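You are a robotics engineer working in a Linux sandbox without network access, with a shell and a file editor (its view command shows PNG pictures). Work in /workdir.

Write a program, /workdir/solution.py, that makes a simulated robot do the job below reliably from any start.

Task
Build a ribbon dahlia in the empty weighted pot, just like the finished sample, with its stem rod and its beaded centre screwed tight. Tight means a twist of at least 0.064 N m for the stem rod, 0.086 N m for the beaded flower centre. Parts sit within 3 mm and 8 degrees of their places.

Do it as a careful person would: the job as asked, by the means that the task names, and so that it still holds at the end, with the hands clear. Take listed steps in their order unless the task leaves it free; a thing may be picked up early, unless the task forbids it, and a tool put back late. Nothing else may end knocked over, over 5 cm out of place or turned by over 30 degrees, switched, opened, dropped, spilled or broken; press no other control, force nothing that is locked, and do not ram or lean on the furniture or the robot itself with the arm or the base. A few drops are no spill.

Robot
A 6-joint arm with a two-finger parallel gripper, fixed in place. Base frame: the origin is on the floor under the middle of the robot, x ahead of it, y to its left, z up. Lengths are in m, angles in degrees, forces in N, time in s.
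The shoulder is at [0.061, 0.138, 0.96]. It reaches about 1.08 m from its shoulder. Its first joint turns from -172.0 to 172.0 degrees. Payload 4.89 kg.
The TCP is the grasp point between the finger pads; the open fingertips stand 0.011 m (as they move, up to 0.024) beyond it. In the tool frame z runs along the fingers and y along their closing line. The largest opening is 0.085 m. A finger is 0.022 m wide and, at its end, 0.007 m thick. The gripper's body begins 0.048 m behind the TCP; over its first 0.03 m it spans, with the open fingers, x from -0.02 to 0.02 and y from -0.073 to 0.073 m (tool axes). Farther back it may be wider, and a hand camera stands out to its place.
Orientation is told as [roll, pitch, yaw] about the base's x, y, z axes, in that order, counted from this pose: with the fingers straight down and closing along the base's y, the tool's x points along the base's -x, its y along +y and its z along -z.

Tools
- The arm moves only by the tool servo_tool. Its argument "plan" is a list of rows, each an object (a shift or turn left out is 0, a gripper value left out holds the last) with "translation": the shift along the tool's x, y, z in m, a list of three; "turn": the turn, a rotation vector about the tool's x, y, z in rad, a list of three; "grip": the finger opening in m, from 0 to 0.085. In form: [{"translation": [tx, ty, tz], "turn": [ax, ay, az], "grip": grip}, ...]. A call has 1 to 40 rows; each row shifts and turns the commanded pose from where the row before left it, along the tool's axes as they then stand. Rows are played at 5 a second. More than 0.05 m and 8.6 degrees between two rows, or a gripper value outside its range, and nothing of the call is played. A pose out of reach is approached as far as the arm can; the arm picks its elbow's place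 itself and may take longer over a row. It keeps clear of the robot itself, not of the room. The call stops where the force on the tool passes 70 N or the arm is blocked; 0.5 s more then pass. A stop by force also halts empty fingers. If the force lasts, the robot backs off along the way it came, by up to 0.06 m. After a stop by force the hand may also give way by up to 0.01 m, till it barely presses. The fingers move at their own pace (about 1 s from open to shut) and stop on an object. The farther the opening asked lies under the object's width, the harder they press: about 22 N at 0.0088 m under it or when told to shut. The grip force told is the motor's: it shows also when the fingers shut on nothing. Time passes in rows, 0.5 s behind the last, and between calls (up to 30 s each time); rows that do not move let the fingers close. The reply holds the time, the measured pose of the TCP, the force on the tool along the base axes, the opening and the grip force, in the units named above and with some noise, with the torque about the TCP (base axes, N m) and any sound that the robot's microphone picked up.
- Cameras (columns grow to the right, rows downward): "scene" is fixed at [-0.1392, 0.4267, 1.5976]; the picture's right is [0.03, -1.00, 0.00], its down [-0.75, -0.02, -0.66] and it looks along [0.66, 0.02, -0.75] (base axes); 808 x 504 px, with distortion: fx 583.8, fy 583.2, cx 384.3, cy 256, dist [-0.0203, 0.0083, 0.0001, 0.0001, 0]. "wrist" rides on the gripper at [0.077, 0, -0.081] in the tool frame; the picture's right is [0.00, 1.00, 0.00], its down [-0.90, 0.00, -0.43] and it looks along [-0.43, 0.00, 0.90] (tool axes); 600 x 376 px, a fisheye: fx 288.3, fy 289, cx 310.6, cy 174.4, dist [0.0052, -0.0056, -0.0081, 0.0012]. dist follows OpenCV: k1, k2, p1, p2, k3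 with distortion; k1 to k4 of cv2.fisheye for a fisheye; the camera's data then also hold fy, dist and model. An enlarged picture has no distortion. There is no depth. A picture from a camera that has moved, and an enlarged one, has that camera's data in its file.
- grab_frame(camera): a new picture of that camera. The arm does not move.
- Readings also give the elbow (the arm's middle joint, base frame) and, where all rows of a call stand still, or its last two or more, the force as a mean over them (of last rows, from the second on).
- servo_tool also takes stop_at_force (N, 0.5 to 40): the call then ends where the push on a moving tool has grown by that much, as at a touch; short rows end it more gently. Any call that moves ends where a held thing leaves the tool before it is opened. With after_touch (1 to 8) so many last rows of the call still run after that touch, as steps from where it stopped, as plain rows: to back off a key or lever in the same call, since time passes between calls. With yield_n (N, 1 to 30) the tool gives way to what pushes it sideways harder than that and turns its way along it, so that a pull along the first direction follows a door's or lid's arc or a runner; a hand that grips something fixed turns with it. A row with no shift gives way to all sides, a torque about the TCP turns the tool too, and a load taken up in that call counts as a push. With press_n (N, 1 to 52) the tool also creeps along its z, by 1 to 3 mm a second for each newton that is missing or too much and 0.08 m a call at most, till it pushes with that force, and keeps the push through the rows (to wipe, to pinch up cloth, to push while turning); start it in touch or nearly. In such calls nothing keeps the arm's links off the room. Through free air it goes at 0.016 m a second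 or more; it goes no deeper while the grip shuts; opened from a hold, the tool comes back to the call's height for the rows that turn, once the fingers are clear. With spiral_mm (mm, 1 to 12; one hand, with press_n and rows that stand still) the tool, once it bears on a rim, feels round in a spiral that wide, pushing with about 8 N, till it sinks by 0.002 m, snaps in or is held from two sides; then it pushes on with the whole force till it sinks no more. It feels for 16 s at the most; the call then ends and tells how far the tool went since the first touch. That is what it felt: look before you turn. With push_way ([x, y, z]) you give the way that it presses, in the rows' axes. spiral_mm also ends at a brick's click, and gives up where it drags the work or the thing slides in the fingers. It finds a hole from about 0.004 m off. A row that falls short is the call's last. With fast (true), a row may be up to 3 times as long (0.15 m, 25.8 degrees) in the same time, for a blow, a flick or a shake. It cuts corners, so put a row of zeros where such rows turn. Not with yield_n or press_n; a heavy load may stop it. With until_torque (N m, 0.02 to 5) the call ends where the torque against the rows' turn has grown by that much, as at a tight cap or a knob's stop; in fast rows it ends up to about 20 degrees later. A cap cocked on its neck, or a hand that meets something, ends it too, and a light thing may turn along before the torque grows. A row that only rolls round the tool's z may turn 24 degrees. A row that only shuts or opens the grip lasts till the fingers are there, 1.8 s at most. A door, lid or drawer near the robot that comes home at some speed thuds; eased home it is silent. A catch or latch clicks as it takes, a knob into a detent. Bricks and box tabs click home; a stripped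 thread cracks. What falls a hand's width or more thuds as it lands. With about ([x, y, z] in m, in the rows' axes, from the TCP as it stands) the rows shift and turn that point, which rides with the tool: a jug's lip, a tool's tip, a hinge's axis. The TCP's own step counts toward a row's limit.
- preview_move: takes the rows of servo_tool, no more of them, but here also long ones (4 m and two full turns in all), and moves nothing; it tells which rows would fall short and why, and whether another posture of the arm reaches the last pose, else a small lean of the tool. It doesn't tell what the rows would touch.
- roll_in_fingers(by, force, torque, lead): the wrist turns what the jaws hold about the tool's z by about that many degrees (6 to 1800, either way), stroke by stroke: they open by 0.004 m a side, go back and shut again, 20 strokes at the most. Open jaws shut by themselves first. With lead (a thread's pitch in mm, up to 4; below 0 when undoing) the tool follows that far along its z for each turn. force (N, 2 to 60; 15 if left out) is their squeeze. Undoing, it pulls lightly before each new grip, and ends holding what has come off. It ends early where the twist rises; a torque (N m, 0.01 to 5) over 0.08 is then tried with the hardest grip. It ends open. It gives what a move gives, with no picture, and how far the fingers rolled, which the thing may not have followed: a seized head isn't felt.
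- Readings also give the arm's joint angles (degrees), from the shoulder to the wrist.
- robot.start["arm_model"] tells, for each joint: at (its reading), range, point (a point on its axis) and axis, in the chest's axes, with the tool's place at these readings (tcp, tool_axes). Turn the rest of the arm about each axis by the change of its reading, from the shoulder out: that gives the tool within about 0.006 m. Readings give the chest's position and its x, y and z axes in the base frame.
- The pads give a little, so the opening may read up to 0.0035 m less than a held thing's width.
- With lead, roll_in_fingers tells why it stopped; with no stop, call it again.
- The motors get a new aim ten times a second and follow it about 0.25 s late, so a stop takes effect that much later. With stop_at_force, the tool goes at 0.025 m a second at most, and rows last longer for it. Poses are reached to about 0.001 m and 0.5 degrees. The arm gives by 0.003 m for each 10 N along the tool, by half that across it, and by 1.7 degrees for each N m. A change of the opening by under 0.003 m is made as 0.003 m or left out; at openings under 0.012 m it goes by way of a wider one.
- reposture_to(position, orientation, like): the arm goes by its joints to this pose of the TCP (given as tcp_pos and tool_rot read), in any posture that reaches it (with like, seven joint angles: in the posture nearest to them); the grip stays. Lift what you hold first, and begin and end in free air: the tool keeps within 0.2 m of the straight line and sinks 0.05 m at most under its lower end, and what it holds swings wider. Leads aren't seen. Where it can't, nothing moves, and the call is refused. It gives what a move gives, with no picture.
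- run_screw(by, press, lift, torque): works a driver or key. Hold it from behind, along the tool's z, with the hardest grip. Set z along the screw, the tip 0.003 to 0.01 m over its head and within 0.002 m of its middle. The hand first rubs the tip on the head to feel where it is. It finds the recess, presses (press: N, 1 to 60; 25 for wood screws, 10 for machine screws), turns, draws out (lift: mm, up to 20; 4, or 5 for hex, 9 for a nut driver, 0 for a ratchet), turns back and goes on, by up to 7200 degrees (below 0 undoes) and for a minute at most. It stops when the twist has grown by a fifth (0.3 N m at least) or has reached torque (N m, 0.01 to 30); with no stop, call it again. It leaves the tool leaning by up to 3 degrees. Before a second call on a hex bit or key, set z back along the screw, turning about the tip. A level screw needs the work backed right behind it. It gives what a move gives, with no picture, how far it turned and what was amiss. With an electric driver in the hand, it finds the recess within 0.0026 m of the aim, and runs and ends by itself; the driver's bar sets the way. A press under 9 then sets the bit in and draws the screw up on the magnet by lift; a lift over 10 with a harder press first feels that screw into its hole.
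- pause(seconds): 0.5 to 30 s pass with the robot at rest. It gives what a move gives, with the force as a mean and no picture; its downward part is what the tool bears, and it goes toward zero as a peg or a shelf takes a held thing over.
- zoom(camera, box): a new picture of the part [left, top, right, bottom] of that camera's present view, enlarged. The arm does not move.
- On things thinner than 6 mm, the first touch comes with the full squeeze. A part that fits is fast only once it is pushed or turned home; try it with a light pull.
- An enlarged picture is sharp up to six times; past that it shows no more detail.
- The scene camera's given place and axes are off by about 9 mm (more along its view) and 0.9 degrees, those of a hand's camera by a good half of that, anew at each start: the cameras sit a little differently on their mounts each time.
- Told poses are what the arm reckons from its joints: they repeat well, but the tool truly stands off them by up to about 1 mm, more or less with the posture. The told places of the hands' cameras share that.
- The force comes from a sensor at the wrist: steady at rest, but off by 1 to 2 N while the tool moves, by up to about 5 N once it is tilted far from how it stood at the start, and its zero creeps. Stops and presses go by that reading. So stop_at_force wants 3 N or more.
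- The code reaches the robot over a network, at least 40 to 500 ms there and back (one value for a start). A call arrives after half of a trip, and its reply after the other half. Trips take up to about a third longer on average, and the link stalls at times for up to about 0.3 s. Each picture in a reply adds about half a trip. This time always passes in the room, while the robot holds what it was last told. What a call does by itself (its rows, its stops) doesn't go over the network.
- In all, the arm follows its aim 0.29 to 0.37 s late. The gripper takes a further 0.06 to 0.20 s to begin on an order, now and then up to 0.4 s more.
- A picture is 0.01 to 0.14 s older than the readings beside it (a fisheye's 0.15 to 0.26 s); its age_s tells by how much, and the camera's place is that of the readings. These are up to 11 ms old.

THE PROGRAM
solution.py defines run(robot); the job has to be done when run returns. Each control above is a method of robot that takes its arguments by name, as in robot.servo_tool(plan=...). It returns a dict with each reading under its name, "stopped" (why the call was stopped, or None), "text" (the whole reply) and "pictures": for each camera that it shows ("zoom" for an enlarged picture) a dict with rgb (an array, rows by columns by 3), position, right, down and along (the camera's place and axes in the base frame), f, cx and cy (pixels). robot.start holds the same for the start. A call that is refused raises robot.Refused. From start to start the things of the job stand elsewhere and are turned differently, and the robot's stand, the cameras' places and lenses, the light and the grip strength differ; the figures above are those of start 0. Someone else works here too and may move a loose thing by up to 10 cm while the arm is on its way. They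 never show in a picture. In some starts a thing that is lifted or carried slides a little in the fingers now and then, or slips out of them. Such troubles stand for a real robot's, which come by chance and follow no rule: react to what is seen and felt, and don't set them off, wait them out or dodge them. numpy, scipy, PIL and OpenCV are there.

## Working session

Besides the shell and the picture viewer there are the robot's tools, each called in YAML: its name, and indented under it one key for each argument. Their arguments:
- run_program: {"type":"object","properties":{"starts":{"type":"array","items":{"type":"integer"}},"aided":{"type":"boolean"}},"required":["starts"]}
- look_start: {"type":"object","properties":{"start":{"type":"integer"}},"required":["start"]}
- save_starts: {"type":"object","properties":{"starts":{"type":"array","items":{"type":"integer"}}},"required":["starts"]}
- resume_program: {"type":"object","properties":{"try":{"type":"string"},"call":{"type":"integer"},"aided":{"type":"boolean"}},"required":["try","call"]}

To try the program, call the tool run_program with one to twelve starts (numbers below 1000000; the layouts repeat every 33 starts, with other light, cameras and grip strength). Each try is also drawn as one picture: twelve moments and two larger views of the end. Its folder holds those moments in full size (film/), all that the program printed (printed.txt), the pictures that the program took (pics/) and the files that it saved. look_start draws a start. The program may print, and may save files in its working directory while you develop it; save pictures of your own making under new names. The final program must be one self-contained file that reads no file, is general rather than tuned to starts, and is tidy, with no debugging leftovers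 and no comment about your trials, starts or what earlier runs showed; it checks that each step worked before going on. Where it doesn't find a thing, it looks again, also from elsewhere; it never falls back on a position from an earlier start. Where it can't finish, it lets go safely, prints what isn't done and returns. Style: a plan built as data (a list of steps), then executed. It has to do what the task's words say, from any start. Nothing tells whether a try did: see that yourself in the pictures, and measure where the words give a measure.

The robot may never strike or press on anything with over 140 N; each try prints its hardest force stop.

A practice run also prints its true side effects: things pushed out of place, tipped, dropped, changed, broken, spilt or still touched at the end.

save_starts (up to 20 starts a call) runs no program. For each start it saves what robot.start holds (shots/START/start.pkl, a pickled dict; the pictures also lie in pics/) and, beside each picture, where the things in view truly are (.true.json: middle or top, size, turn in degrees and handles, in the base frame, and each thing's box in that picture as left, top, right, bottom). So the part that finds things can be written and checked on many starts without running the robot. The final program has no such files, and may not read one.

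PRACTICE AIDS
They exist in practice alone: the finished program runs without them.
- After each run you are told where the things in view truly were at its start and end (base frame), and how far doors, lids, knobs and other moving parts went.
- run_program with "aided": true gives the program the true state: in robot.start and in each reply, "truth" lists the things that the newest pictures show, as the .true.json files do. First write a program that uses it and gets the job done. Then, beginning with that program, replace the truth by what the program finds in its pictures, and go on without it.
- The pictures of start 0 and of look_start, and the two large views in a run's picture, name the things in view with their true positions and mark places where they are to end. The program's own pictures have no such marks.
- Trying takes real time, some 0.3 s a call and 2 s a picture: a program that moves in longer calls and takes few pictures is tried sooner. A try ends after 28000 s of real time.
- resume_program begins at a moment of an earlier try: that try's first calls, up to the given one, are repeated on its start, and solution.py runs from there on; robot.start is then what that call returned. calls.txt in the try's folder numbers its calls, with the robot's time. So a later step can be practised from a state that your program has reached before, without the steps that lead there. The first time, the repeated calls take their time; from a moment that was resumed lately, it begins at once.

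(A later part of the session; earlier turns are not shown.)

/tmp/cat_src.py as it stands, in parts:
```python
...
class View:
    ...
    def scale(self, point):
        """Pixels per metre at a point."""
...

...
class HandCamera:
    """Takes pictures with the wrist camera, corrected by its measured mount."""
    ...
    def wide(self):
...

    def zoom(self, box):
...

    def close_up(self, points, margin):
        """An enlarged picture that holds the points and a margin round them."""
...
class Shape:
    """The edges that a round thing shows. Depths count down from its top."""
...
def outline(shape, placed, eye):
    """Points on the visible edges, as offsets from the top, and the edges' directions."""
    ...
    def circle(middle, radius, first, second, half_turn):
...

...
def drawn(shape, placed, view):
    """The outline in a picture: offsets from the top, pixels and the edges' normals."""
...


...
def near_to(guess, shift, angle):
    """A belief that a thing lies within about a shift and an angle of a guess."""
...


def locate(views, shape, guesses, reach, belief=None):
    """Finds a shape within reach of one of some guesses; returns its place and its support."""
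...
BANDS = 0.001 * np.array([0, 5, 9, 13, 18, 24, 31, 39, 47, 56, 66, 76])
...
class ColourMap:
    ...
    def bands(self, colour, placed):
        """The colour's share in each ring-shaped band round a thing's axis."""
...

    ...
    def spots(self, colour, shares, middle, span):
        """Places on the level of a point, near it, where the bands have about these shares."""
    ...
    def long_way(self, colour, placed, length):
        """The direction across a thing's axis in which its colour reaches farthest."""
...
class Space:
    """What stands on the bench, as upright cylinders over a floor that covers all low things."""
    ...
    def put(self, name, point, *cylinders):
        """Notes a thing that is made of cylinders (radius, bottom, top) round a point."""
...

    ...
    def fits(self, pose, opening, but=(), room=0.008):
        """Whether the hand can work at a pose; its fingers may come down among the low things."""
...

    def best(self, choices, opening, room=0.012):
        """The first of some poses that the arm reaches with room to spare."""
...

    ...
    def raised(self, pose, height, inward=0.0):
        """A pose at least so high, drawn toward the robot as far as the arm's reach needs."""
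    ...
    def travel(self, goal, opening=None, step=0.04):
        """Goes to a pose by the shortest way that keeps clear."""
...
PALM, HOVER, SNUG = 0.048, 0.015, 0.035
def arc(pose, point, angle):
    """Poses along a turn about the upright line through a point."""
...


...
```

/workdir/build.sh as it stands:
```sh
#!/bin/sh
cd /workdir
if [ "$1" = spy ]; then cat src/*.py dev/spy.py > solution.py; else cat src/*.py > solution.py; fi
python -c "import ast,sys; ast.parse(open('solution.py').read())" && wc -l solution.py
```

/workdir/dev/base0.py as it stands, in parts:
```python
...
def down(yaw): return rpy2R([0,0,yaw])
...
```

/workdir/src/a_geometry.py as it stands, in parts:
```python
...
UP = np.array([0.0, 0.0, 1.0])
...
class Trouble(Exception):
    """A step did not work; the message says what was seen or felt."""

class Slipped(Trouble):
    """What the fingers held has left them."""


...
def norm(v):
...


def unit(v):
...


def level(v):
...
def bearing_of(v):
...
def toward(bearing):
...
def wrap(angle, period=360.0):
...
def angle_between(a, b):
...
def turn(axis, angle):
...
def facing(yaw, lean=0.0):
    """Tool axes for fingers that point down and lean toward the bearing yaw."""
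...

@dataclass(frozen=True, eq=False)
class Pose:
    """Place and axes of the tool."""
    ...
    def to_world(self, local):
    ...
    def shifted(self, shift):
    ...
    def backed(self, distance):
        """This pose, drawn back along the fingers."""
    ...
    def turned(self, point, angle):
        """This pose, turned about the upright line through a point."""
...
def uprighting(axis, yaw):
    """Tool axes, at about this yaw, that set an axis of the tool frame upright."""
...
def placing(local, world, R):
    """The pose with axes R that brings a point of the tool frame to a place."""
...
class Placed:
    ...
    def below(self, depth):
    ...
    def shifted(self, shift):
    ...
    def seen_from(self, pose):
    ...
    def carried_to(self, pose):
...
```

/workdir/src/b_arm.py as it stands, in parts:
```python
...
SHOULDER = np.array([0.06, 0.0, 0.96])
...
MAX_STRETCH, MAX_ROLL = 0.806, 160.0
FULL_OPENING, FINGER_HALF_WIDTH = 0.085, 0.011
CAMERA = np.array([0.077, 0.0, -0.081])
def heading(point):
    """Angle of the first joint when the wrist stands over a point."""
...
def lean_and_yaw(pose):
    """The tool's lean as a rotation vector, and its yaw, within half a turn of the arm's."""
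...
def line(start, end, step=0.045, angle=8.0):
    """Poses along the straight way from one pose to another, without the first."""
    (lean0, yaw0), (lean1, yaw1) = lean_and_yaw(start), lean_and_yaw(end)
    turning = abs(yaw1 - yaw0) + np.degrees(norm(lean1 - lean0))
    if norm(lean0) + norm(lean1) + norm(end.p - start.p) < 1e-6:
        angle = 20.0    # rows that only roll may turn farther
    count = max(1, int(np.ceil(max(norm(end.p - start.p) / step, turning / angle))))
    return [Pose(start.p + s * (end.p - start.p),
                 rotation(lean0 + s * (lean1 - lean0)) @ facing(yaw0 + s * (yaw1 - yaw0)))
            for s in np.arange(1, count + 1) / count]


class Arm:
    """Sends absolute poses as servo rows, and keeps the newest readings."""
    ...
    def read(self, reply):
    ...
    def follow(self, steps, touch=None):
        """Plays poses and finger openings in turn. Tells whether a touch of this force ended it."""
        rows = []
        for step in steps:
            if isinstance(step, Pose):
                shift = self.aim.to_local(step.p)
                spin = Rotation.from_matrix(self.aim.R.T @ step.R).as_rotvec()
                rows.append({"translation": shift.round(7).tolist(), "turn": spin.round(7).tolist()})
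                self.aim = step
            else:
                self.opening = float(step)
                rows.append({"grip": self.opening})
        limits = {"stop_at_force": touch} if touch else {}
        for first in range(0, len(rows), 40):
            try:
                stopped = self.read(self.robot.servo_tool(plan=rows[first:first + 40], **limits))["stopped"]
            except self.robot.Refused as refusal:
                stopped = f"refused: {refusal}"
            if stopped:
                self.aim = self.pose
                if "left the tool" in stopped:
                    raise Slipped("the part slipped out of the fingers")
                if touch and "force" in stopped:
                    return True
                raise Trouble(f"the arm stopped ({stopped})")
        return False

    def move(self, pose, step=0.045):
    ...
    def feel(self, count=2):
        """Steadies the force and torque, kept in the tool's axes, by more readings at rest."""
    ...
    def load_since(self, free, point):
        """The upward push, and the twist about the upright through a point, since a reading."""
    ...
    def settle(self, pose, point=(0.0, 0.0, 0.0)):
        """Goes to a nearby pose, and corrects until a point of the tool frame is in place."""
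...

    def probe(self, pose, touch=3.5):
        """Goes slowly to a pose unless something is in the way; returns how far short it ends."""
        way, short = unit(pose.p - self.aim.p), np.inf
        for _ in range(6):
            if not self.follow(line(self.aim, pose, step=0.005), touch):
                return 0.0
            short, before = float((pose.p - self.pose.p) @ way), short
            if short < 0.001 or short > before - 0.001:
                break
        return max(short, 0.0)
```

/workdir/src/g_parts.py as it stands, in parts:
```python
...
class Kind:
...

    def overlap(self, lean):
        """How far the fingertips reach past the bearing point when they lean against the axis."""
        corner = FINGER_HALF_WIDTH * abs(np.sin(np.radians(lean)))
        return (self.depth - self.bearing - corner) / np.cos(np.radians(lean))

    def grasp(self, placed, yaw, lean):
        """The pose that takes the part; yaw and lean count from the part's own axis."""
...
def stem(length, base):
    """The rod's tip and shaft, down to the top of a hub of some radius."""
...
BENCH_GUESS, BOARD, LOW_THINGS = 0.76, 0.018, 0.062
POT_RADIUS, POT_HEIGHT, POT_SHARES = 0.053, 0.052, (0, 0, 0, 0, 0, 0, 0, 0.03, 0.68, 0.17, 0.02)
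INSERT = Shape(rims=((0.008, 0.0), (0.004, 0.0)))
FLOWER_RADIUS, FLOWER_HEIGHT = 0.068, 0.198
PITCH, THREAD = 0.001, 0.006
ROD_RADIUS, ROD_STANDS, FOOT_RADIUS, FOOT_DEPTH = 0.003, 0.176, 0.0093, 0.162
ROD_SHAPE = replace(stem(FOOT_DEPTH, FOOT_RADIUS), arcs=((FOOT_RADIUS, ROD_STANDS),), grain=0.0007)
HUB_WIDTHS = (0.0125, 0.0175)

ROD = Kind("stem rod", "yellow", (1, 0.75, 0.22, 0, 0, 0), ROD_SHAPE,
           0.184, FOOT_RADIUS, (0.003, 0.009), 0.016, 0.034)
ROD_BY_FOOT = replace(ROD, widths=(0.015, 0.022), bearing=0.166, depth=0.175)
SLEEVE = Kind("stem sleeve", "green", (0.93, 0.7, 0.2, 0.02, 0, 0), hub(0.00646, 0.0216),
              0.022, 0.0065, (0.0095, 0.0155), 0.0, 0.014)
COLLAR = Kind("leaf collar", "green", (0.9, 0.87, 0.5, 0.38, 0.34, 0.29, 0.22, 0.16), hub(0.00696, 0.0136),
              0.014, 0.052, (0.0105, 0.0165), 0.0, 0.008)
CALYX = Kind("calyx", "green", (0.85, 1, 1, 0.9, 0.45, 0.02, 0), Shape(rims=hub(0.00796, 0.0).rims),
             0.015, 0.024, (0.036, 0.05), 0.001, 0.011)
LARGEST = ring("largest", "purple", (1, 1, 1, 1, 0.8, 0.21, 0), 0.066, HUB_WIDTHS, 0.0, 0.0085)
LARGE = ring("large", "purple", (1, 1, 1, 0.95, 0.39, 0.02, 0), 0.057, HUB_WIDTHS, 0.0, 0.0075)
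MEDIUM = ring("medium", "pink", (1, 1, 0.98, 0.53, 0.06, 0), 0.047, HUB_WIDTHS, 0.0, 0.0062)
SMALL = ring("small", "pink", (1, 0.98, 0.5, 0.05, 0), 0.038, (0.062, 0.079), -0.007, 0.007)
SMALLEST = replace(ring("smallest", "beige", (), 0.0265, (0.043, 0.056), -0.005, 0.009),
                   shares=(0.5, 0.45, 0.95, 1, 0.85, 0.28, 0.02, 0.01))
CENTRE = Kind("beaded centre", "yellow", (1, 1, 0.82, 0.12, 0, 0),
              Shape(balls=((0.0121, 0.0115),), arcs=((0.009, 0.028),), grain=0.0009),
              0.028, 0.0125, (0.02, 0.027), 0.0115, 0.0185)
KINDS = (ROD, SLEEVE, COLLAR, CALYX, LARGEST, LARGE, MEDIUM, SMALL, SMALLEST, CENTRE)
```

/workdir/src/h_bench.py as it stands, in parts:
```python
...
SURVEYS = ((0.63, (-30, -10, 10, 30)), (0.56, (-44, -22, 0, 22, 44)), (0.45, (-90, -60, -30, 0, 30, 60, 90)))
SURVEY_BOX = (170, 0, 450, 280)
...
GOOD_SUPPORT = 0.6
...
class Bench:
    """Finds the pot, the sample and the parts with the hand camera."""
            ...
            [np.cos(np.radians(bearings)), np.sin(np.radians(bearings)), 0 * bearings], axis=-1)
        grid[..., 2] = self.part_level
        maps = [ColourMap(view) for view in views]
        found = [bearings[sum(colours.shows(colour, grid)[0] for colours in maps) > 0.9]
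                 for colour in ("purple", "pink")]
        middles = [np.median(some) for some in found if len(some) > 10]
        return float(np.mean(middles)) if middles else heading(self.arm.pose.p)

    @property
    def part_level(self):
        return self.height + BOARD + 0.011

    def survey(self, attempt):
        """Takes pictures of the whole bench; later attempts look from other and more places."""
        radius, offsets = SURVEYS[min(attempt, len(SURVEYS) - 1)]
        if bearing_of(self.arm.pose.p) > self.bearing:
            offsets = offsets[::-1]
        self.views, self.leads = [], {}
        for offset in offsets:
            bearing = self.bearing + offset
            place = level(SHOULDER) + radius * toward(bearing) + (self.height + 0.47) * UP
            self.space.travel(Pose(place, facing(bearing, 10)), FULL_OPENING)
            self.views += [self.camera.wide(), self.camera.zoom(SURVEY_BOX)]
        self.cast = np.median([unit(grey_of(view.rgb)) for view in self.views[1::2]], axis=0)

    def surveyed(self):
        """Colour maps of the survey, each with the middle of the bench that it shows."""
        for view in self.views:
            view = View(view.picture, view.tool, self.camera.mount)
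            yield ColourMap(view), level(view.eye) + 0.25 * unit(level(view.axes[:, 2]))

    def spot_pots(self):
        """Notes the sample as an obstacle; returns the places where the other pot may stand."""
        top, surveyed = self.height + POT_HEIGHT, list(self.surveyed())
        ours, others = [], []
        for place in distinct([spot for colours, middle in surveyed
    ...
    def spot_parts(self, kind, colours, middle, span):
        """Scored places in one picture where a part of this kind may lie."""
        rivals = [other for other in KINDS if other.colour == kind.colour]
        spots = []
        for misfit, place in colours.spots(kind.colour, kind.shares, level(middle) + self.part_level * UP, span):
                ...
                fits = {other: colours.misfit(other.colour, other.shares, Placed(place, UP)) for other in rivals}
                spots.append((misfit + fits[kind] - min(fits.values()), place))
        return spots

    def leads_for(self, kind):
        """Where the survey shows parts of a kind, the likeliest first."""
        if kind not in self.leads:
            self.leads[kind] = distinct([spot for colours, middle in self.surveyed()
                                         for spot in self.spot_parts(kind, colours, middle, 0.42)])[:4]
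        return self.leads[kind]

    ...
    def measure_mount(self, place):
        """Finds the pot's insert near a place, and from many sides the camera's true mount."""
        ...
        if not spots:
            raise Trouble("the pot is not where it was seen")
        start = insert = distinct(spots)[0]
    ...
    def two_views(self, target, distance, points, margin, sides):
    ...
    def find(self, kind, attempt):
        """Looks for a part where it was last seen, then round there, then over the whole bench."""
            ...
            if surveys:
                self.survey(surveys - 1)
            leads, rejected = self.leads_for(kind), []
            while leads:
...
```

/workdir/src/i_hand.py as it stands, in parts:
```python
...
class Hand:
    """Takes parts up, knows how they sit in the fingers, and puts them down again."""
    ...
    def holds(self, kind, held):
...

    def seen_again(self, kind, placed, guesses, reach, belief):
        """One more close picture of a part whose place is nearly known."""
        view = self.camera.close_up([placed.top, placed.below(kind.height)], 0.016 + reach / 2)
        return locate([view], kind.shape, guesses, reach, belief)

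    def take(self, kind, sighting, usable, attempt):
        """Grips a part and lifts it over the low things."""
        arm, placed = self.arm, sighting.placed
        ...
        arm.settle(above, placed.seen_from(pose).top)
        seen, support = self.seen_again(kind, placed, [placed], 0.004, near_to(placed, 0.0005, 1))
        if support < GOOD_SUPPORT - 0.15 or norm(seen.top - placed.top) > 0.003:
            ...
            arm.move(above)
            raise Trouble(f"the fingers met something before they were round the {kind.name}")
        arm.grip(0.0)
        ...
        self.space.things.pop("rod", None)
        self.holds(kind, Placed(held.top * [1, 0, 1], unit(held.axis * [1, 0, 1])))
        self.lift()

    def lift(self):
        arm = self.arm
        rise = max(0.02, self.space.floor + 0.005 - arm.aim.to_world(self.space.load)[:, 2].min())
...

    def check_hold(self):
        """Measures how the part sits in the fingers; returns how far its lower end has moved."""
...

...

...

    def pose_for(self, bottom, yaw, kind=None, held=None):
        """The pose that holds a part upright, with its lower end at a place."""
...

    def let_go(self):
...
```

```bash
cd /workdir; python - <<'E'
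def sub(p,*pairs):
    s=open(p).read()
    for a,b in pairs:
        assert a in s,(p,a)
        s=s.replace(a,b)
    open(p,'w').write(s)

sub('src/a_geometry.py',
('''class Slipped(Trouble):
    """What the fingers held has left them."""
''','''class PotMoved(Trouble):
    """The pot is not seen where it last stood."""
'''),
('''@dataclass(frozen=True, eq=False)
class Placed:''','''def arc(pose, point, angle):
    """Poses along a turn about the upright line through a point."""
    count = max(1, int(np.ceil(abs(angle) / 8.0)))
    return [pose.turned(point, angle * (k + 1) / count) for k in range(count)]


@dataclass(frozen=True, eq=False)
class Placed:'''))

sub('src/b_arm.py',
('''                if "left the tool" in stopped:
                    raise Slipped("the part slipped out of the fingers")
''',''),
('''    if norm(lean0) + norm(lean1) + norm(end.p - start.p) < 1e-6:
        angle = 20.0    # rows that only roll may turn farther
''',''),
('''FULL_OPENING, FINGER_HALF_WIDTH = 0.085, 0.011''','''FULL_OPENING, FINGER_HALF_WIDTH, PALM = 0.085, 0.011, 0.048'''),
('''    def probe(self, pose, touch=3.5):''','''    def probe(self, pose, touch=4.0):'''))

sub('src/g_parts.py',
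('''    def overlap(self, lean):''','''    @property
    def is_wide(self):
        """Whether the fingers take it by its petals."""
        return self.widths[0] > 0.03

    @property
    def in_fingers(self):
        """The edges that show between the fingers, and how far under the top they begin."""
        if self.shape is ROD_SHAPE:
            return FOOT, FOOT_DEPTH
        return replace(self.shape, sides=(), rims=self.shape.rims and (*self.shape.rims, CHAMFER)), 0.0

    @property
    def on_pot(self):
        """The edges that show when it is in its place."""
        if self.shape is ROD_SHAPE or not self.shape.rims:
            return self.shape
        return Shape(rims=(self.shape.rims[0], CHAMFER), shown=115.0)

    def overlap(self, lean):'''),
('''HUB_WIDTHS = (0.0125, 0.0175)
''','''FOOT = Shape(rims=((FOOT_RADIUS, 0.0),), arcs=((FOOT_RADIUS, ROD_STANDS - FOOT_DEPTH),),
             sides=((ROD_RADIUS, -0.03, -0.008),), shown=150.0, grain=0.0007)
CHAMFER = (0.004, 0.0001)
HUB_WIDTHS = (0.0125, 0.0175)
'''),
('''PITCH, THREAD = 0.001, 0.006
''','''PITCH, THREAD = 0.001, 0.006
FULL_TURNS = 360 * THREAD / PITCH
'''))

sub('src/h_bench.py',
('''        """Takes pictures of the whole bench; later attempts look from other and more places."""
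        radius, offsets = SURVEYS[min(attempt, len(SURVEYS) - 1)]
        if bearing_of(self.arm.pose.p) > self.bearing:
            offsets = offsets[::-1]
        self.views, self.leads = [], {}
        for offset in offsets:
            bearing = self.bearing + offset
            place = level(SHOULDER) + radius * toward(bearing) + (self.height + 0.47) * UP
            self.space.travel(Pose(place, facing(bearing, 10)), FULL_OPENING)
            self.views += [self.camera.wide(), self.camera.zoom(SURVEY_BOX)]
''','''        """Takes pictures of the whole bench; later attempts look from other and more places."""
        radius, offsets = SURVEYS[min(attempt, len(SURVEYS) - 1)]
        if bearing_of(self.arm.pose.p) > self.bearing:
            offsets = offsets[::-1]
        self.views = []
        for offset in offsets:
            bearing = self.bearing + offset
            place = level(SHOULDER) + radius * toward(bearing) + (self.height + 0.47) * UP
            self.space.travel(Pose(place, facing(bearing, 10)))
            self.views += [self.camera.wide(), self.camera.zoom(SURVEY_BOX)]
'''),
('''                spots.append((misfit + fits[kind] - min(fits.values()), place))
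''','''                board = colours.bands("board", Placed(place, UP))[BANDS[:-1] > 0.7 * kind.radius][:3].mean()
                spots.append((misfit + fits[kind] - min(fits.values()) + max(0.0, 0.2 - 1.5 * board), place))
'''),
('''spot in self.spot_parts(kind, colours, middle, 0.42)])[:4]''','''spot in self.spot_parts(kind, colours, middle, 0.42)])[:5]'''),
('''                self.survey(surveys - 1)
''','''                self.arm.grip(FULL_OPENING)
                self.survey(surveys - 1)
                self.leads = {}
'''))

sub('src/i_hand.py',
('''    def seen_again(self, kind, placed, guesses, reach, belief):
        """One more close picture of a part whose place is nearly known."""
        view = self.camera.close_up([placed.top, placed.below(kind.height)], 0.016 + reach / 2)
        return locate([view], kind.shape, guesses, reach, belief)
''','''    def seen_again(self, shape, guesses, reach, belief):
        """Finds a shape whose place is nearly known in one more close picture."""
        offsets, _ = outline(shape, guesses[0], self.arm.pose.to_world(CAMERA))
        view = self.camera.close_up(guesses[0].top + offsets, 0.005 + reach)
        return locate([view], shape, guesses, reach, belief)
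'''),
('''self.seen_again(kind, placed, [placed], 0.004, near_to(placed, 0.0005, 1))''','''self.seen_again(kind.shape, [placed], 0.004, near_to(placed, 0.0005, 1))'''),
)
s=open('src/i_hand.py').read()
a=s.index('    def check_hold(self):'); b=s.index('    def pose_for(')
s=s[:a]+'''    def is_empty(self):
        return self.arm.width < self.kind.widths[0] - 0.002

    def check_hold(self):
        """Measures how the part sits in the fingers; returns how far its lower end has moved."""
        kind, pose, before = self.kind, self.arm.pose, self.held
        if self.is_empty():
            raise Trouble(f"the {kind.name} is no longer in the fingers")
        shape, mark = kind.in_fingers
        play = 4.0 if kind.is_wide else 1.0

        def in_hand(placed):
            return Placed(placed.below(-mark), placed.axis).seen_from(pose)

        def belief(placed):
            local = in_hand(placed)
            return np.concatenate([(local.top - before.top) / [0.0005 * play, 0.0003 * play, 0.002],
                                   (local.axis - before.axis) / np.radians([2, 0.5 * play, 2])])

        placed = before.carried_to(pose)
        guesses = [Placed(placed.below(mark), turn(pose.R[:, 1], angle) @ placed.axis)
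                   for angle in ((0,) if kind is ROD else (0, -10, 10, -20, 20))]
        seen, support = self.seen_again(shape, guesses, 0.025 if kind is ROD else 0.008, belief)
        if support < GOOD_SUPPORT - 0.15:
            return 0.0
        held = in_hand(seen)
        if kind is not ROD and not kind.is_wide and angle_between(held.axis, before.axis) < 3.5:
            held = Placed(held.top, before.axis)
        self.holds(kind, held)
        return float(norm(held.below(kind.height) - before.below(kind.height)))

'''+s[b:]
open('src/i_hand.py','w').write(s)
E
cat > src/j_job.py <<'E'

# --------------------------------------------------------------------------- the job

HOVER = 0.015       # a part's lower end waits this far over what it goes on
MAX_SLIDE = 0.072   # how far a part may slide down the rod by itself
SNUG = 0.05         # N m; a twist above this means that a thread has reached its seat
HOPS = [np.zeros(3)] + [radius * toward(bearing) for radius, bearings in
                        ((0.0024, range(0, 360, 60)), (0.0042, range(30, 360, 60))) for bearing in bearings]


class Builder:
    """The steps of the job. Each checks its result and raises Trouble where that is wrong."""

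    def __init__(self, robot):
        self.arm = Arm(robot)
        self.camera = HandCamera(robot, self.arm)
        self.space = Space(self.arm, BENCH_GUESS + LOW_THINGS)
        self.bench = Bench(robot, self.arm, self.camera, self.space)
        self.hand = Hand(self.arm, self.camera, self.space, self.bench)
        self.attempt = 0
        self.stack = []          # the kinds that are on the pot, from the rod upward
        self.released = False    # whether a part was let go on the rod and is still to be checked
        self.leaves = None       # the bearing that the next collar's leaves are to have
        self.held_leaves = None  # the way that a held collar's leaves point, in the tool's axes
        self.wound = 0.0         # how far the newest screwed part has been turned

    # ----- where things are on the pot

    @property
    def tip(self):
        return self.bench.pot + ROD_STANDS * UP

    @property
    def seat(self):
        """The top of the highest part on the rod."""
        return self.tip + (sum(kind.height for kind in self.stack[1:]) - FOOT_DEPTH) * UP

    def screwed(self, kind):
        """Where the rod or the centre stands, as far as it has been screwed down."""
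        rest = max(0.0, THREAD - PITCH * self.wound / 360)
        return Placed(self.tip + (rest + (0.0 if kind is not CENTRE else CENTRE.height - 0.009)) * UP, UP)

    def note_flower(self, middle=None):
        """Takes the pot to stand under a point, and keeps the arm clear of what is on it."""
        if middle is not None:
            self.bench.pot = level(middle) + self.bench.pot[2] * UP
        cylinders, bottom = [(POT_RADIUS, 0.0, self.bench.pot[2])], self.tip[2] - FOOT_DEPTH
        for kind in self.stack:
            if kind is ROD:
                cylinders.append((ROD_RADIUS, 0.0, self.tip[2] + THREAD))
            else:
                cylinders.append((kind.radius, bottom, bottom + max(kind.height + THREAD, 0.024)))
                bottom += kind.height
        self.space.put("flower", self.bench.pot, *cylinders)

    def see_on_pot(self, kind, top):
        """Looks from two sides at a part on the pot; returns how far over its place it sits."""
        target = self.tip + max(0.0, top[2] - self.tip[2]) * UP
        points, guess = [top, top - kind.height * UP], Placed(top, UP)
        for sides in ((-35, 35), (-75, 75)):
            views = self.bench.two_views(target, 0.05, points, 0.018, sides)
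            placed, support = locate(views, kind.on_pot, [guess], 0.01, near_to(guess, 0.01, 0.3))
            if support > GOOD_SUPPORT - (0.2 if kind in (ROD, CENTRE) else 0.0):
                self.note_flower(placed.top)
                return placed.top[2] - top[2]
        raise PotMoved(f"the {kind.name} is not to be seen in its place")

    # ----- bringing a part to the pot

    def mouth(self, kind):
        """Where a part's lower end meets what it goes on."""
        return self.bench.pot if kind is ROD else self.tip

    def way_down(self, kind, held):
        """How far under its mouth a part's lower end is lowered in the fingers."""
        if kind in (ROD, CENTRE):
            return 0.007
        depth = self.tip[2] - self.seat[2] - 0.009
        to_palm = (held.top[2] + PALM) / -held.axis[2]
        if held.below(-to_palm)[0] > -0.028:
            depth = min(depth, kind.height + to_palm - 0.007)
        return max(kind.height, depth)

    def yaws(self, kind, held, leaves=None):
        """The yaws at which the hand can lower a part into its place, the best first."""
        mouth, outward = self.mouth(kind), heading(self.bench.pot)
        if leaves is not None:
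            wanted = self.leaves - bearing_of(uprighting(held.axis, 0.0) @ leaves)
            yaws = sorted((outward + wrap(wanted + half - outward) for half in (0, 180)),
                          key=lambda yaw: abs(yaw - outward))
        elif kind in (ROD, CENTRE):
            yaws = outward + np.arange(140, -141, -10)
        else:
            yaws = outward + np.array(sorted(range(-150, 151, 15), key=abs))
        for yaw in yaws:
            ends = [self.hand.pose_for(mouth + rise * UP, yaw, kind, held)
                    for rise in (HOVER + 0.004, -self.way_down(kind, held))]
            if all(self.space.fits(pose, kind.opening, but=("flower",), room=0.015) for pose in ends):
                yield yaw

    def fetch(self, kind):
        """Finds a part and takes it up, unless the fingers hold it already."""
        if self.hand.kind is kind:
            return
        sighting = self.bench.find(kind, self.attempt)
        leaves = None
        if kind is COLLAR:
            placed = sighting.placed
            leaves = sighting.colours.long_way(kind.colour, Placed(placed.below(0.006), placed.axis), kind.radius)
            if COLLAR not in self.stack:
                self.leaves = bearing_of(leaves)

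        def usable(held, pose):
            if kind in (ROD, CENTRE):
                return len(list(islice(self.yaws(kind, held), 9))) == 9
            slide = self.tip[2] - self.seat[2] - self.way_down(kind, held)
            return ((slide < MAX_SLIDE or self.attempt > 1)
                    and any(True for _ in self.yaws(kind, held, None if leaves is None else leaves @ pose.R)))

        self.hand.take(kind, sighting, usable, self.attempt)
        self.held_leaves = None if leaves is None else leaves @ self.hand.gripped.R
        self.hand.lift()

    def sight_mouth(self, yaw):
        """Holds the part beside the pot, and measures where the pot stands now."""
        kind, hand = self.hand.kind, self.hand
        mouth = self.mouth(kind)
        if kind is ROD:
            shape, points = INSERT, [mouth]
        else:
            base = FOOT_RADIUS if self.stack[-1] is ROD else self.stack[-1].shape.rims[0][0]
            shape, points = stem(mouth[2] - self.seat[2], base), [mouth, self.seat]

        def belief(placed):
            return np.concatenate([(placed.top - mouth) / [0.005, 0.005, 0.00002],
                                   (placed.axis - UP) / np.radians(0.05)])

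        near_side = np.sign(toward(yaw + 90) @ (self.arm.pose.p - mouth)) or 1.0
        for first in (near_side, -near_side):
            poses = []
            for side, lean in product((first, -first), (0, 5, 10, 15, 20)):
                bottom = mouth + side * (1.3 * kind.radius + 0.035) * toward(yaw + 90) + 0.025 * UP
                R = turn(toward(heading(mouth) + 90), -lean) @ uprighting(hand.held.axis, yaw)
                poses.append(placing(hand.held.below(kind.height), bottom, R))
            self.space.travel(self.space.best(poses, self.arm.width, room=0.01))
            placed, support = locate([self.camera.close_up(points, 0.018)], shape, [Placed(mouth, UP)], 0.01, belief)
            if support > GOOD_SUPPORT - 0.15:
                return self.note_flower(placed.top)
        raise PotMoved("the pot is not where it was")

    def line_up(self):
        """Holds the part's lower end just over its mouth, going by how it sits in the fingers."""
        hand, arm, kind = self.hand, self.arm, self.hand.kind
        yaw = next(self.yaws(kind, hand.held, self.held_leaves), None)
        if yaw is None:
            raise Trouble(f"the arm cannot hold the {kind.name} over the pot in this grip")
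        self.sight_mouth(yaw)
        over = self.mouth(kind) + HOVER * UP
        self.space.travel(hand.pose_for(over, yaw))
        for _ in range(3):
            moved = hand.check_hold()
            arm.settle(hand.pose_for(over, yaw), hand.held.below(kind.height))
            if moved < 0.003:
                break

    def depth(self):
        """How far under its mouth the held part's lower end is."""
        kind = self.hand.kind
        return self.mouth(kind)[2] - self.arm.pose.to_world(self.hand.held.below(kind.height))[2]

    def at_depth(self, depth):
        return self.arm.aim.shifted((self.arm.pose.p[2] - self.arm.aim.p[2] + self.depth() - depth) * UP)

    def press(self, free, force, most):
        """Presses the gripped part down with about this force; returns how far the hand went for it."""
        arm, sunk = self.arm, 0.0
        while sunk < most:
            missing = force - arm.load_since(free, self.bench.pot)[0]
            if missing < 1.0:
                break
            step = float(np.clip(0.0003 * missing, 0.001, 0.003))
            arm.move(arm.aim.shifted(-step * UP))
            sunk += step
        return sunk

    def feel_for_rod(self):
        """Presses the held part on the rod's tip, a little aside each time; tells whether it went on."""
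        arm, hand = self.arm, self.hand
        free, over, hops = arm.wrench, self.at_depth(-0.003), list(HOPS)
        for _ in range(7):
            hop = hops.pop(0)
            if hop.any():
                arm.move(self.at_depth(-0.003))
                arm.settle(over.shifted(hop), hand.held.below(hand.kind.height))
            if arm.follow(line(arm.aim, self.at_depth(0.009), step=0.005), touch=4.0):
                for _ in range(2):
                    self.press(free, 8.0, 0.009 - self.depth())
                    arm.feel()
            if self.depth() > 0.006:
                return True
            aside = level(arm.pose.R @ (arm.wrench - free)[0])
            hint = 0.001 * aside / max(norm(aside), 1.0)
            hops.sort(key=lambda other: norm(other - hint))
        return False

    def withdraw(self):
        """Rises straight up until the fingers and what they hold are over the flower."""
        arm = self.arm
        lowest = arm.aim.to_world(np.vstack([self.space.load, [0, 0, 0.03]]))[:, 2].min()
        top = self.screwed(CENTRE).top[2] if CENTRE in self.stack else self.mouth(self.hand.kind)[2]
        if lowest < top + 0.01:
            arm.move(arm.aim.shifted((top + 0.012 - lowest) * UP), step=0.02)

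    # ----- turning

    def turn_held(self, free, angle):
        """Turns the gripped part clockwise about the pot's axis; returns the twist against that."""
        self.arm.follow(arc(self.arm.aim, self.bench.pot, -angle))
        self.wound += angle
        return self.arm.load_since(free, self.bench.pot)[1]

    def swing_to(self, yaw):
        """Turns the open hand round the pot's axis."""
        self.arm.follow(arc(self.arm.aim, self.bench.pot, yaw - lean_and_yaw(self.arm.aim)[1]))

    def holds_fast(self, free):
        """Eases the push on the gripped part, and tries it with a light pull."""
        arm = self.arm
        for _ in range(8):
            arm.move(arm.aim.shifted(0.001 * UP))
            if arm.load_since(free, self.bench.pot)[0] < -3.0 and arm.feel() is not None:
                if arm.load_since(free, self.bench.pot)[0] < -2.0:
                    arm.move(arm.aim.shifted(-0.001 * UP))
                    return True
        return False

    def sweep(self, kind, leans, widest):
        """The lean, first yaw and angle of the longest turning stroke round a part on the pot."""
        placed, outward, strokes = self.screwed(kind), heading(self.bench.pot), []
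        for lean in leans:
            free = [self.space.fits(kind.grasp(placed, outward + turned, lean), kind.opening, but=("flower",),
                                    room=0.015) for turned in range(-widest, widest + 1, 10)]
            for run, in ndimage.find_objects(ndimage.label(free)[0]):
                strokes.append((lean, outward - widest + 10 * (run.stop - 1), 10 * (run.stop - run.start - 1)))
        lean, yaw, angle = max(strokes, key=lambda stroke: stroke[2] - 2 * stroke[0], default=(0, 0, 0))
        if angle < 20:
            raise Trouble(f"the arm cannot turn the {kind.name}")
        return lean, yaw, angle

    def screw(self, kind, leans, widest, push, stroke, most):
        """Grips a part on the pot for one stroke after another; tells whether a stroke called it done."""
        arm = self.arm
        lean, yaw, angle = self.sweep(kind, leans, widest)
        middle = kind.grasp(self.screwed(kind), yaw - angle / 2, lean)
        self.space.travel(middle.backed(0.055), kind.opening)
        if arm.probe(middle) > 0.003:
            raise Trouble(f"the fingers met something before they were round the {kind.name}")
        done = False
        for _ in range(int(np.ceil(most / angle))):
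            self.swing_to(yaw)
            arm.settle(kind.grasp(self.screwed(kind), yaw, lean))
            free = arm.feel()
            arm.grip(0.0)
            if not kind.widths[0] <= arm.width <= kind.widths[1]:
                arm.grip(kind.opening)
                raise Trouble(f"the fingers did not close on the {kind.name}")
            sunk = self.press(free, push, 0.008)
            done = stroke(free, angle)
            arm.follow([arm.aim.shifted(sunk * UP), kind.opening])
            if done:
                break
        self.swing_to(yaw - angle / 2)
        arm.move(arm.aim.backed(0.055), step=0.02)
        return done

    # ----- the steps

    def find_pot(self):
        bench = self.bench
        bench.pot, bench.leads = None, {}
        bench.survey(self.attempt)
        places = bench.spot_pots()
        if not places:
            raise Trouble("no empty pot is to be seen")
        for place in bench.leads_for(ROD)[:1]:
            self.space.put("rod", place, (0.03, 0.0, bench.height + BOARD + ROD_STANDS))
        bench.measure_mount(places[0])
        bench.spot_pots()
        bench.leads = {}
        for kind in KINDS:
            bench.leads_for(kind)

    def start_thread(self, kind):
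        """Sets the rod or the centre on its thread, and turns it until a light pull shows it fast."""
        arm, hand = self.arm, self.hand
        self.fetch(kind)
        for _ in range(3):
            self.line_up()
            first, angle = lean_and_yaw(arm.aim)[1], 10 * (len(list(self.yaws(kind, hand.held))) - 1)
            free, self.wound = arm.feel(), 0.0
            if arm.probe(self.at_depth(self.way_down(kind, hand.held))):
                self.press(free, 6.0, 0.006)
                self.turn_held(free, angle)
                if self.holds_fast(free):
                    hand.let_go()
                    self.stack.append(kind)
                    self.note_flower()
                    self.swing_to(first - angle / 2)
                    arm.move(arm.aim.backed(0.055), step=0.02)
                    return
            self.withdraw()
        raise Trouble(f"the thread of the {kind.name} does not take")

    def screw_down(self, kind, short):
        """Turns the rod or the centre to within some angle of its seat."""
        def stroke(free, angle):
            self.turn_held(free, min(angle, FULL_TURNS - short - self.wound))
            return self.wound > FULL_TURNS - short - 1

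        self.see_on_pot(kind, self.screwed(kind).top)
        self.screw(kind, (0, 5, 10, 15, 20), 140, 5.0, stroke, FULL_TURNS - short - self.wound)
        high = self.see_on_pot(kind, self.screwed(kind).top)
        if high > 0.0025:
            self.wound = min(self.wound, FULL_TURNS) - 360 * (high - 0.001) / PITCH
            raise Trouble(f"the {kind.name} still stands {1000 * high:.1f} mm high")

    def tighten(self, kind, torque):
        """Turns the rod or the centre by small steps until it twice resists with a torque."""
        def stroke(free, angle):
            twists = [0.0, 0.0]
            while angle > 0 and min(twists[-2:]) < torque:
                piece = min(angle, 3.0 if twists[-1] > SNUG else 8.0)
                twists.append(self.turn_held(free, piece))
                angle -= piece
            return min(twists[-2:]) >= torque

        if self.attempt:
            self.see_on_pot(kind, self.screwed(kind).top)
        grip, leans, widest = (ROD_BY_FOOT, (35,), 60) if kind is ROD else (kind, (0, 5, 10, 15, 20), 140)
        if not self.screw(grip, leans, widest, 11.0, stroke, 500):
            raise Trouble(f"the {kind.name} does not come tight")

    def slide_on(self, kind):
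        """Threads a part on the rod, lets it slide to its seat, and looks that it is there."""
        hand = self.hand
        if not self.released:
            self.fetch(kind)
            self.line_up()
            if not self.feel_for_rod():
                raise Trouble(f"the {kind.name} does not go on the rod")
            wanted = self.way_down(kind, hand.held)
            self.arm.probe(self.at_depth(wanted), touch=7.0)
            if self.depth() < min(wanted - 0.003, kind.height + 0.004):
                raise Trouble(f"the {kind.name} sticks on the rod")
            hand.let_go()
            self.released = True
            self.withdraw()
        elif self.attempt > 1:
            self.released = False
        high = self.see_on_pot(kind, self.seat + kind.height * UP)
        if abs(high) > 0.003:
            raise Trouble(f"the {kind.name} sits {1000 * high:.1f} mm off its place")
        self.released = False
        self.stack.append(kind)
        self.note_flower()
        if kind is COLLAR:
            self.leaves += 90

    def finish(self):
        high = self.see_on_pot(CENTRE, self.screwed(CENTRE).top)
        self.space.travel(self.space.raised(self.arm.aim, self.tip[2] + 0.12, 0.2))
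        if abs(high) > 0.003:
            raise Trouble(f"the {CENTRE.name} sits {1000 * high:.1f} mm off its place")

    def recover(self, trouble):
        """Gets ready for another attempt."""
        arm, hand, bench = self.arm, self.hand, self.bench
        arm.feel(1)
        if hand.kind and hand.is_empty():
            place = arm.pose.to_world(hand.held.top)
            bench.leads_for(hand.kind).insert(0, level(place) + bench.part_level * UP)
            hand.let_go()
        if bench.pot is not None and norm(level(arm.pose.p - bench.pot)) < 0.06:
            self.withdraw()
        if isinstance(trouble, PotMoved):
            arm.move(self.space.raised(arm.aim, self.tip[2] + 0.1))
            bench.survey(self.attempt)
            for place in bench.spot_pots()[:1]:
                if norm(place - bench.pot) > 0.008:
                    self.note_flower(place)
E
cat > src/k_plan.py <<'E'


# --------------------------------------------------------------------------- the plan

@dataclass(frozen=True)
class Step:
    name: str
    action: object
    details: tuple = ()


ATTEMPTS = 5
PLAN = [
    Step("find the empty pot", Builder.find_pot),
    Step("stand the stem rod in the pot", Builder.start_thread, (ROD,)),
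    Step("screw the stem rod down", Builder.screw_down, (ROD, -60.0)),
    Step("tighten the stem rod", Builder.tighten, (ROD, 0.13)),
    *(Step(f"slide the {kind.name} on the rod", Builder.slide_on, (kind,))
      for kind in (SLEEVE, COLLAR, SLEEVE, COLLAR, CALYX, LARGEST, LARGE, MEDIUM, SMALL, SMALLEST)),
    Step("set the beaded centre on the rod", Builder.start_thread, (CENTRE,)),
    Step("screw the beaded centre down", Builder.screw_down, (CENTRE, 100.0)),
    Step("tighten the beaded centre", Builder.tighten, (CENTRE, 0.15)),
    Step("look the flower over and clear the hand", Builder.finish),
]


def run(robot):
    builder = Builder(robot)
    for number, step in enumerate(PLAN):
        for builder.attempt in range(ATTEMPTS):
            try:
                step.action(builder, *step.details)
                break
            except Trouble as trouble:
                print(f"{step.name}: {trouble}")
                builder.recover(trouble)
        else:
            print("Not done:", "; ".join(later.name for later in PLAN[number:]))
            return
    print("The dahlia is built.")
E
python - <<'E'
p='/workdir/src/i_hand.py'; s=open(p).read()
s=s.replace('''        """Grips a part and lifts it over the low things."""''','''        """Grips a part on the bench."""''').replace('''unit(held.axis * [1, 0, 1])))
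        self.lift()

    def lift(self):
''','''unit(held.axis * [1, 0, 1])))

    def lift(self):
        """Raises the held part over the low things."""
''')
open(p,'w').write(s)
E
python - <<'E'
import pickle,glob,json
f=sorted(glob.glob('/workdir/shots/17/pics/*.true.json'))[0]; print(json.load(open(f))[:2] if isinstance(json.load(open(f)),list) else str(json.load(open(f)))[:700])
E
```

```text
{'time_s': 0.0, 'things': [{'name': 'weighted pot', 'centre': [0.65, 0.577, 0.786], 'size': [0.106, 0.106, 0.052], 'yaw': -56.0, 'tilt': 0, 'foot_top_z': [0.76, 0.812], 'box': [409, 179, 477, 247]}, {'name': 'stem sleeve', 'centre': [0.667, 0.425, 0.789], 'size': [0.013, 0.013, 0.022], 'yaw': -44.0, 'tilt': 0, 'foot_top_z': [0.778, 0.8], 'box': [513, 268, 524, 279]}, {'name': 'leaf collar', 'centre': [0.759, 0.319, 0.785], 'size': [0.104, 0.024, 0.014], 'yaw': -44.0, 'tilt': 0, 'foot_top_z': [0.778, 0.792], 'box': [574, 273, 638, 287]}, {'name': 'stem sleeve', 'centre': [0.702, 0.39, 0.789], 'size': [0.013, 0.013, 0.022], 'yaw': -44.0, 'tilt': 0, 'foot_top_z': [0.778, 0.8], 'box': [544, 268,
```

```bash
cd /workdir; cat > dev/spy.py <<'E'

# ---- development harness
import time as _time, pickle as _pickle, traceback as _tb, sys as _sys
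_T={'truth':[], 'time':0,'n':0}; _IM=[]; _LOG=[]
def _r(v,k=1e3,d=1): return (np.round(np.asarray(v)*k,d)+0).tolist()
class _Robot:
    def __init__(s,r): s.r=r; s.start=r.start; s.Refused=r.Refused
    def __getattr__(s,n):
        def f(**k):
            _T['n']+=1
            o=getattr(s.r,n)(**k)
            if o.get('truth'): _T['truth']=o['truth']
            if 'time' in o: _T['time']=o['time']
            for p in o.get('pictures',{}).values(): p['call']=_T['n']
            extra=[l for l in o['text'].split('\n') if 'sound' in l.lower() or 'heard' in l.lower()]
            st=o.get('stopped') or ''
            if 'as much as' in st and not extra: print('    [%d] touch'%_T['n'],o.get('tcp_pos'))
            elif st or extra: print('!! [%d t%.0f]'%(_T['n'],_T['time']),st[:110],extra,o.get('tcp_pos'),o.get('ft_force'),o.get('grip_width'))
            return o
        return f
_locate=locate
def locate(views,shape,guesses,reach,belief=None):
    pl,su=_locate(views,shape,guesses,reach,belief)
    who=_sys._getframe(1).f_code.co_name
    if who=='seen_again': who=_sys._getframe(2).f_code.co_name
    tr=''
    if _T['truth']:
        t=min(_T['truth'],key=lambda t:norm((np.array(t['centre'])-pl.top)*[1,1,0.3]))
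        tr='| %s d%s z%s tilt %s'%(t['name'][:12],_r((np.array(t['centre'])-pl.top)[:2]),t.get('foot_top_z'),t.get('tilt'))
    if who!='measure_mount' or su<0.75: print('   %3d %-11s c%d su %.2f top %s tilt %.1f off %s'%(len(_IM),who,_T['n'],su,_r(pl.top),pl.tilt,_r(pl.top-guesses[0].top)),tr)
    _LOG.append((who,[(v.picture['call'],v.tool.p,v.tool.R,v.eye,v.axes) for v in views],pl.top,pl.axis,su))
    for v in views:
        px=drawn(shape,pl,v)[1]; lo,hi=px.min(0),px.max(0); c=(lo+hi)/2; h=max((hi-lo).max()*0.6,0.016*v.scale(pl.top)); k=200/(2*h)
        M=np.array([[k,0,100-k*c[0]],[0,k,100-k*c[1]]]); im=cv2.warpAffine(cv2.GaussianBlur(v.rgb,(0,0),max(0.3,0.4/k)),M,(200,200))
        for p in px[::2]:
            q=np.clip(M@[*p,1],-1000,1000); cv2.circle(im,(int(q[0]*16),int(q[1]*16)),10,(0,255,255),-1,cv2.LINE_AA,4)
        cv2.putText(im,'%d %s %.2f'%(len(_IM),who[:9],su),(2,12),0,0.42,(255,255,0),1,cv2.LINE_AA); _IM.append(im)
    return pl,su
def _wrap(cls,name,show):
    g=getattr(cls,name)
    def f(s,*a,**k):
        n=_T['n']; r=g(s,*a,**k); _T['took']=_T['n']-n; show(s,a,r); return r
    setattr(cls,name,f)
_wrap(Hand,'choose_grasp',lambda s,a,r:print('   grasp',a[0].name,'turned %.0f lean %d'%(r[0]-heading(a[1].placed.top),r[1])))
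_wrap(Hand,'lift',lambda s,a,r:print('   lifted width',s.arm.width,'held',_r(s.held.top),_r(s.held.axis,1,2)))
_wrap(Hand,'check_hold',lambda s,a,r:r>0.002 and print('   hold moved %.1f'%(r*1e3),s.kind.name,'width',s.arm.width,'held',_r(s.held.top),_r(s.held.axis,1,2)))
_wrap(Bench,'measure_mount',lambda s,a,r:print('   mount',_r(s.camera.mount[:3]),_r(np.degrees(s.camera.mount[3:]),1,2),'pot',_r(s.pot),'bearing',s.bearing,{k:_r(v[0][:2],1,3) for k,v in s.space.things.items()}))
_wrap(Builder,'feel_for_rod',lambda s,a,r:print('   felt',r,'calls',_T['took'],'depth %.1f'%(1e3*s.depth())))
_wrap(Builder,'holds_fast',lambda s,a,r:print('   fast',r,'calls',_T['took'],'depth %.1f'%(1e3*s.depth())))
_TW=[]
_wrap(Builder,'turn_held',lambda s,a,r:_TW.append('%.0f:%.0f/%.0f'%(a[1],r*1e3,s.arm.load_since(a[0],s.bench.pot)[0])))
def _flush(s,a,r):
    if _TW: print('   twists to %.0f'%s.wound,' '.join(_TW)); _TW.clear()
_wrap(Builder,'screw',_flush)
def _flower(b):
    if b.bench.pot is None: return ''
    return ' '.join('%s:%s'%(t['name'].split()[-1][:3],t.get('yaw')) for t in _T['truth'] if norm((np.array(t['centre'])-b.bench.pot)[:2])<0.01 and t['name'].split()[-1] in('pot','rod','collar'))
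def _announce(step):
    def f(b,*d):
        _T['b']=b; print('== %s (call %d, t %.0f)'%(step.name,_T['n'],_T['time']),_flower(b)); step.action(b,*d)
    return Step(step.name,f,step.details)
PLAN=[_announce(s) for s in PLAN]
_run=run
def run(robot):
    import builtins, io
    out=open('log.txt','w'); _p=builtins.print; short=[]
    def pr(*a,**k):
        line_=' '.join(str(x) for x in a); out.write(line_+'\n'); out.flush()
        if not line_.startswith((' ','==')): _p('c%d'%_T['n'],line_[:140])
    globals()['print']=pr
    try: _run(_Robot(robot))
    except Exception: pr(' '+_tb.format_exc()); _p(_tb.format_exc()[-600:])
    _pickle.dump(_LOG,open('log.pkl','wb'))
    for n in range(0,len(_IM),60):
        ims=_IM[n:n+60]; ims+=[ims[0]*0]*(-len(ims)%10)
        cv2.imwrite('fits%d.jpg'%(n//60),np.vstack([np.hstack(ims[i:i+10]) for i in range(0,len(ims),10)])[:,:,::-1])
E
./build.sh spy; python -m pyflakes solution.py 2>&1 | head
```

```text
1719 solution.py
python3.13: No module named pyflakes
```

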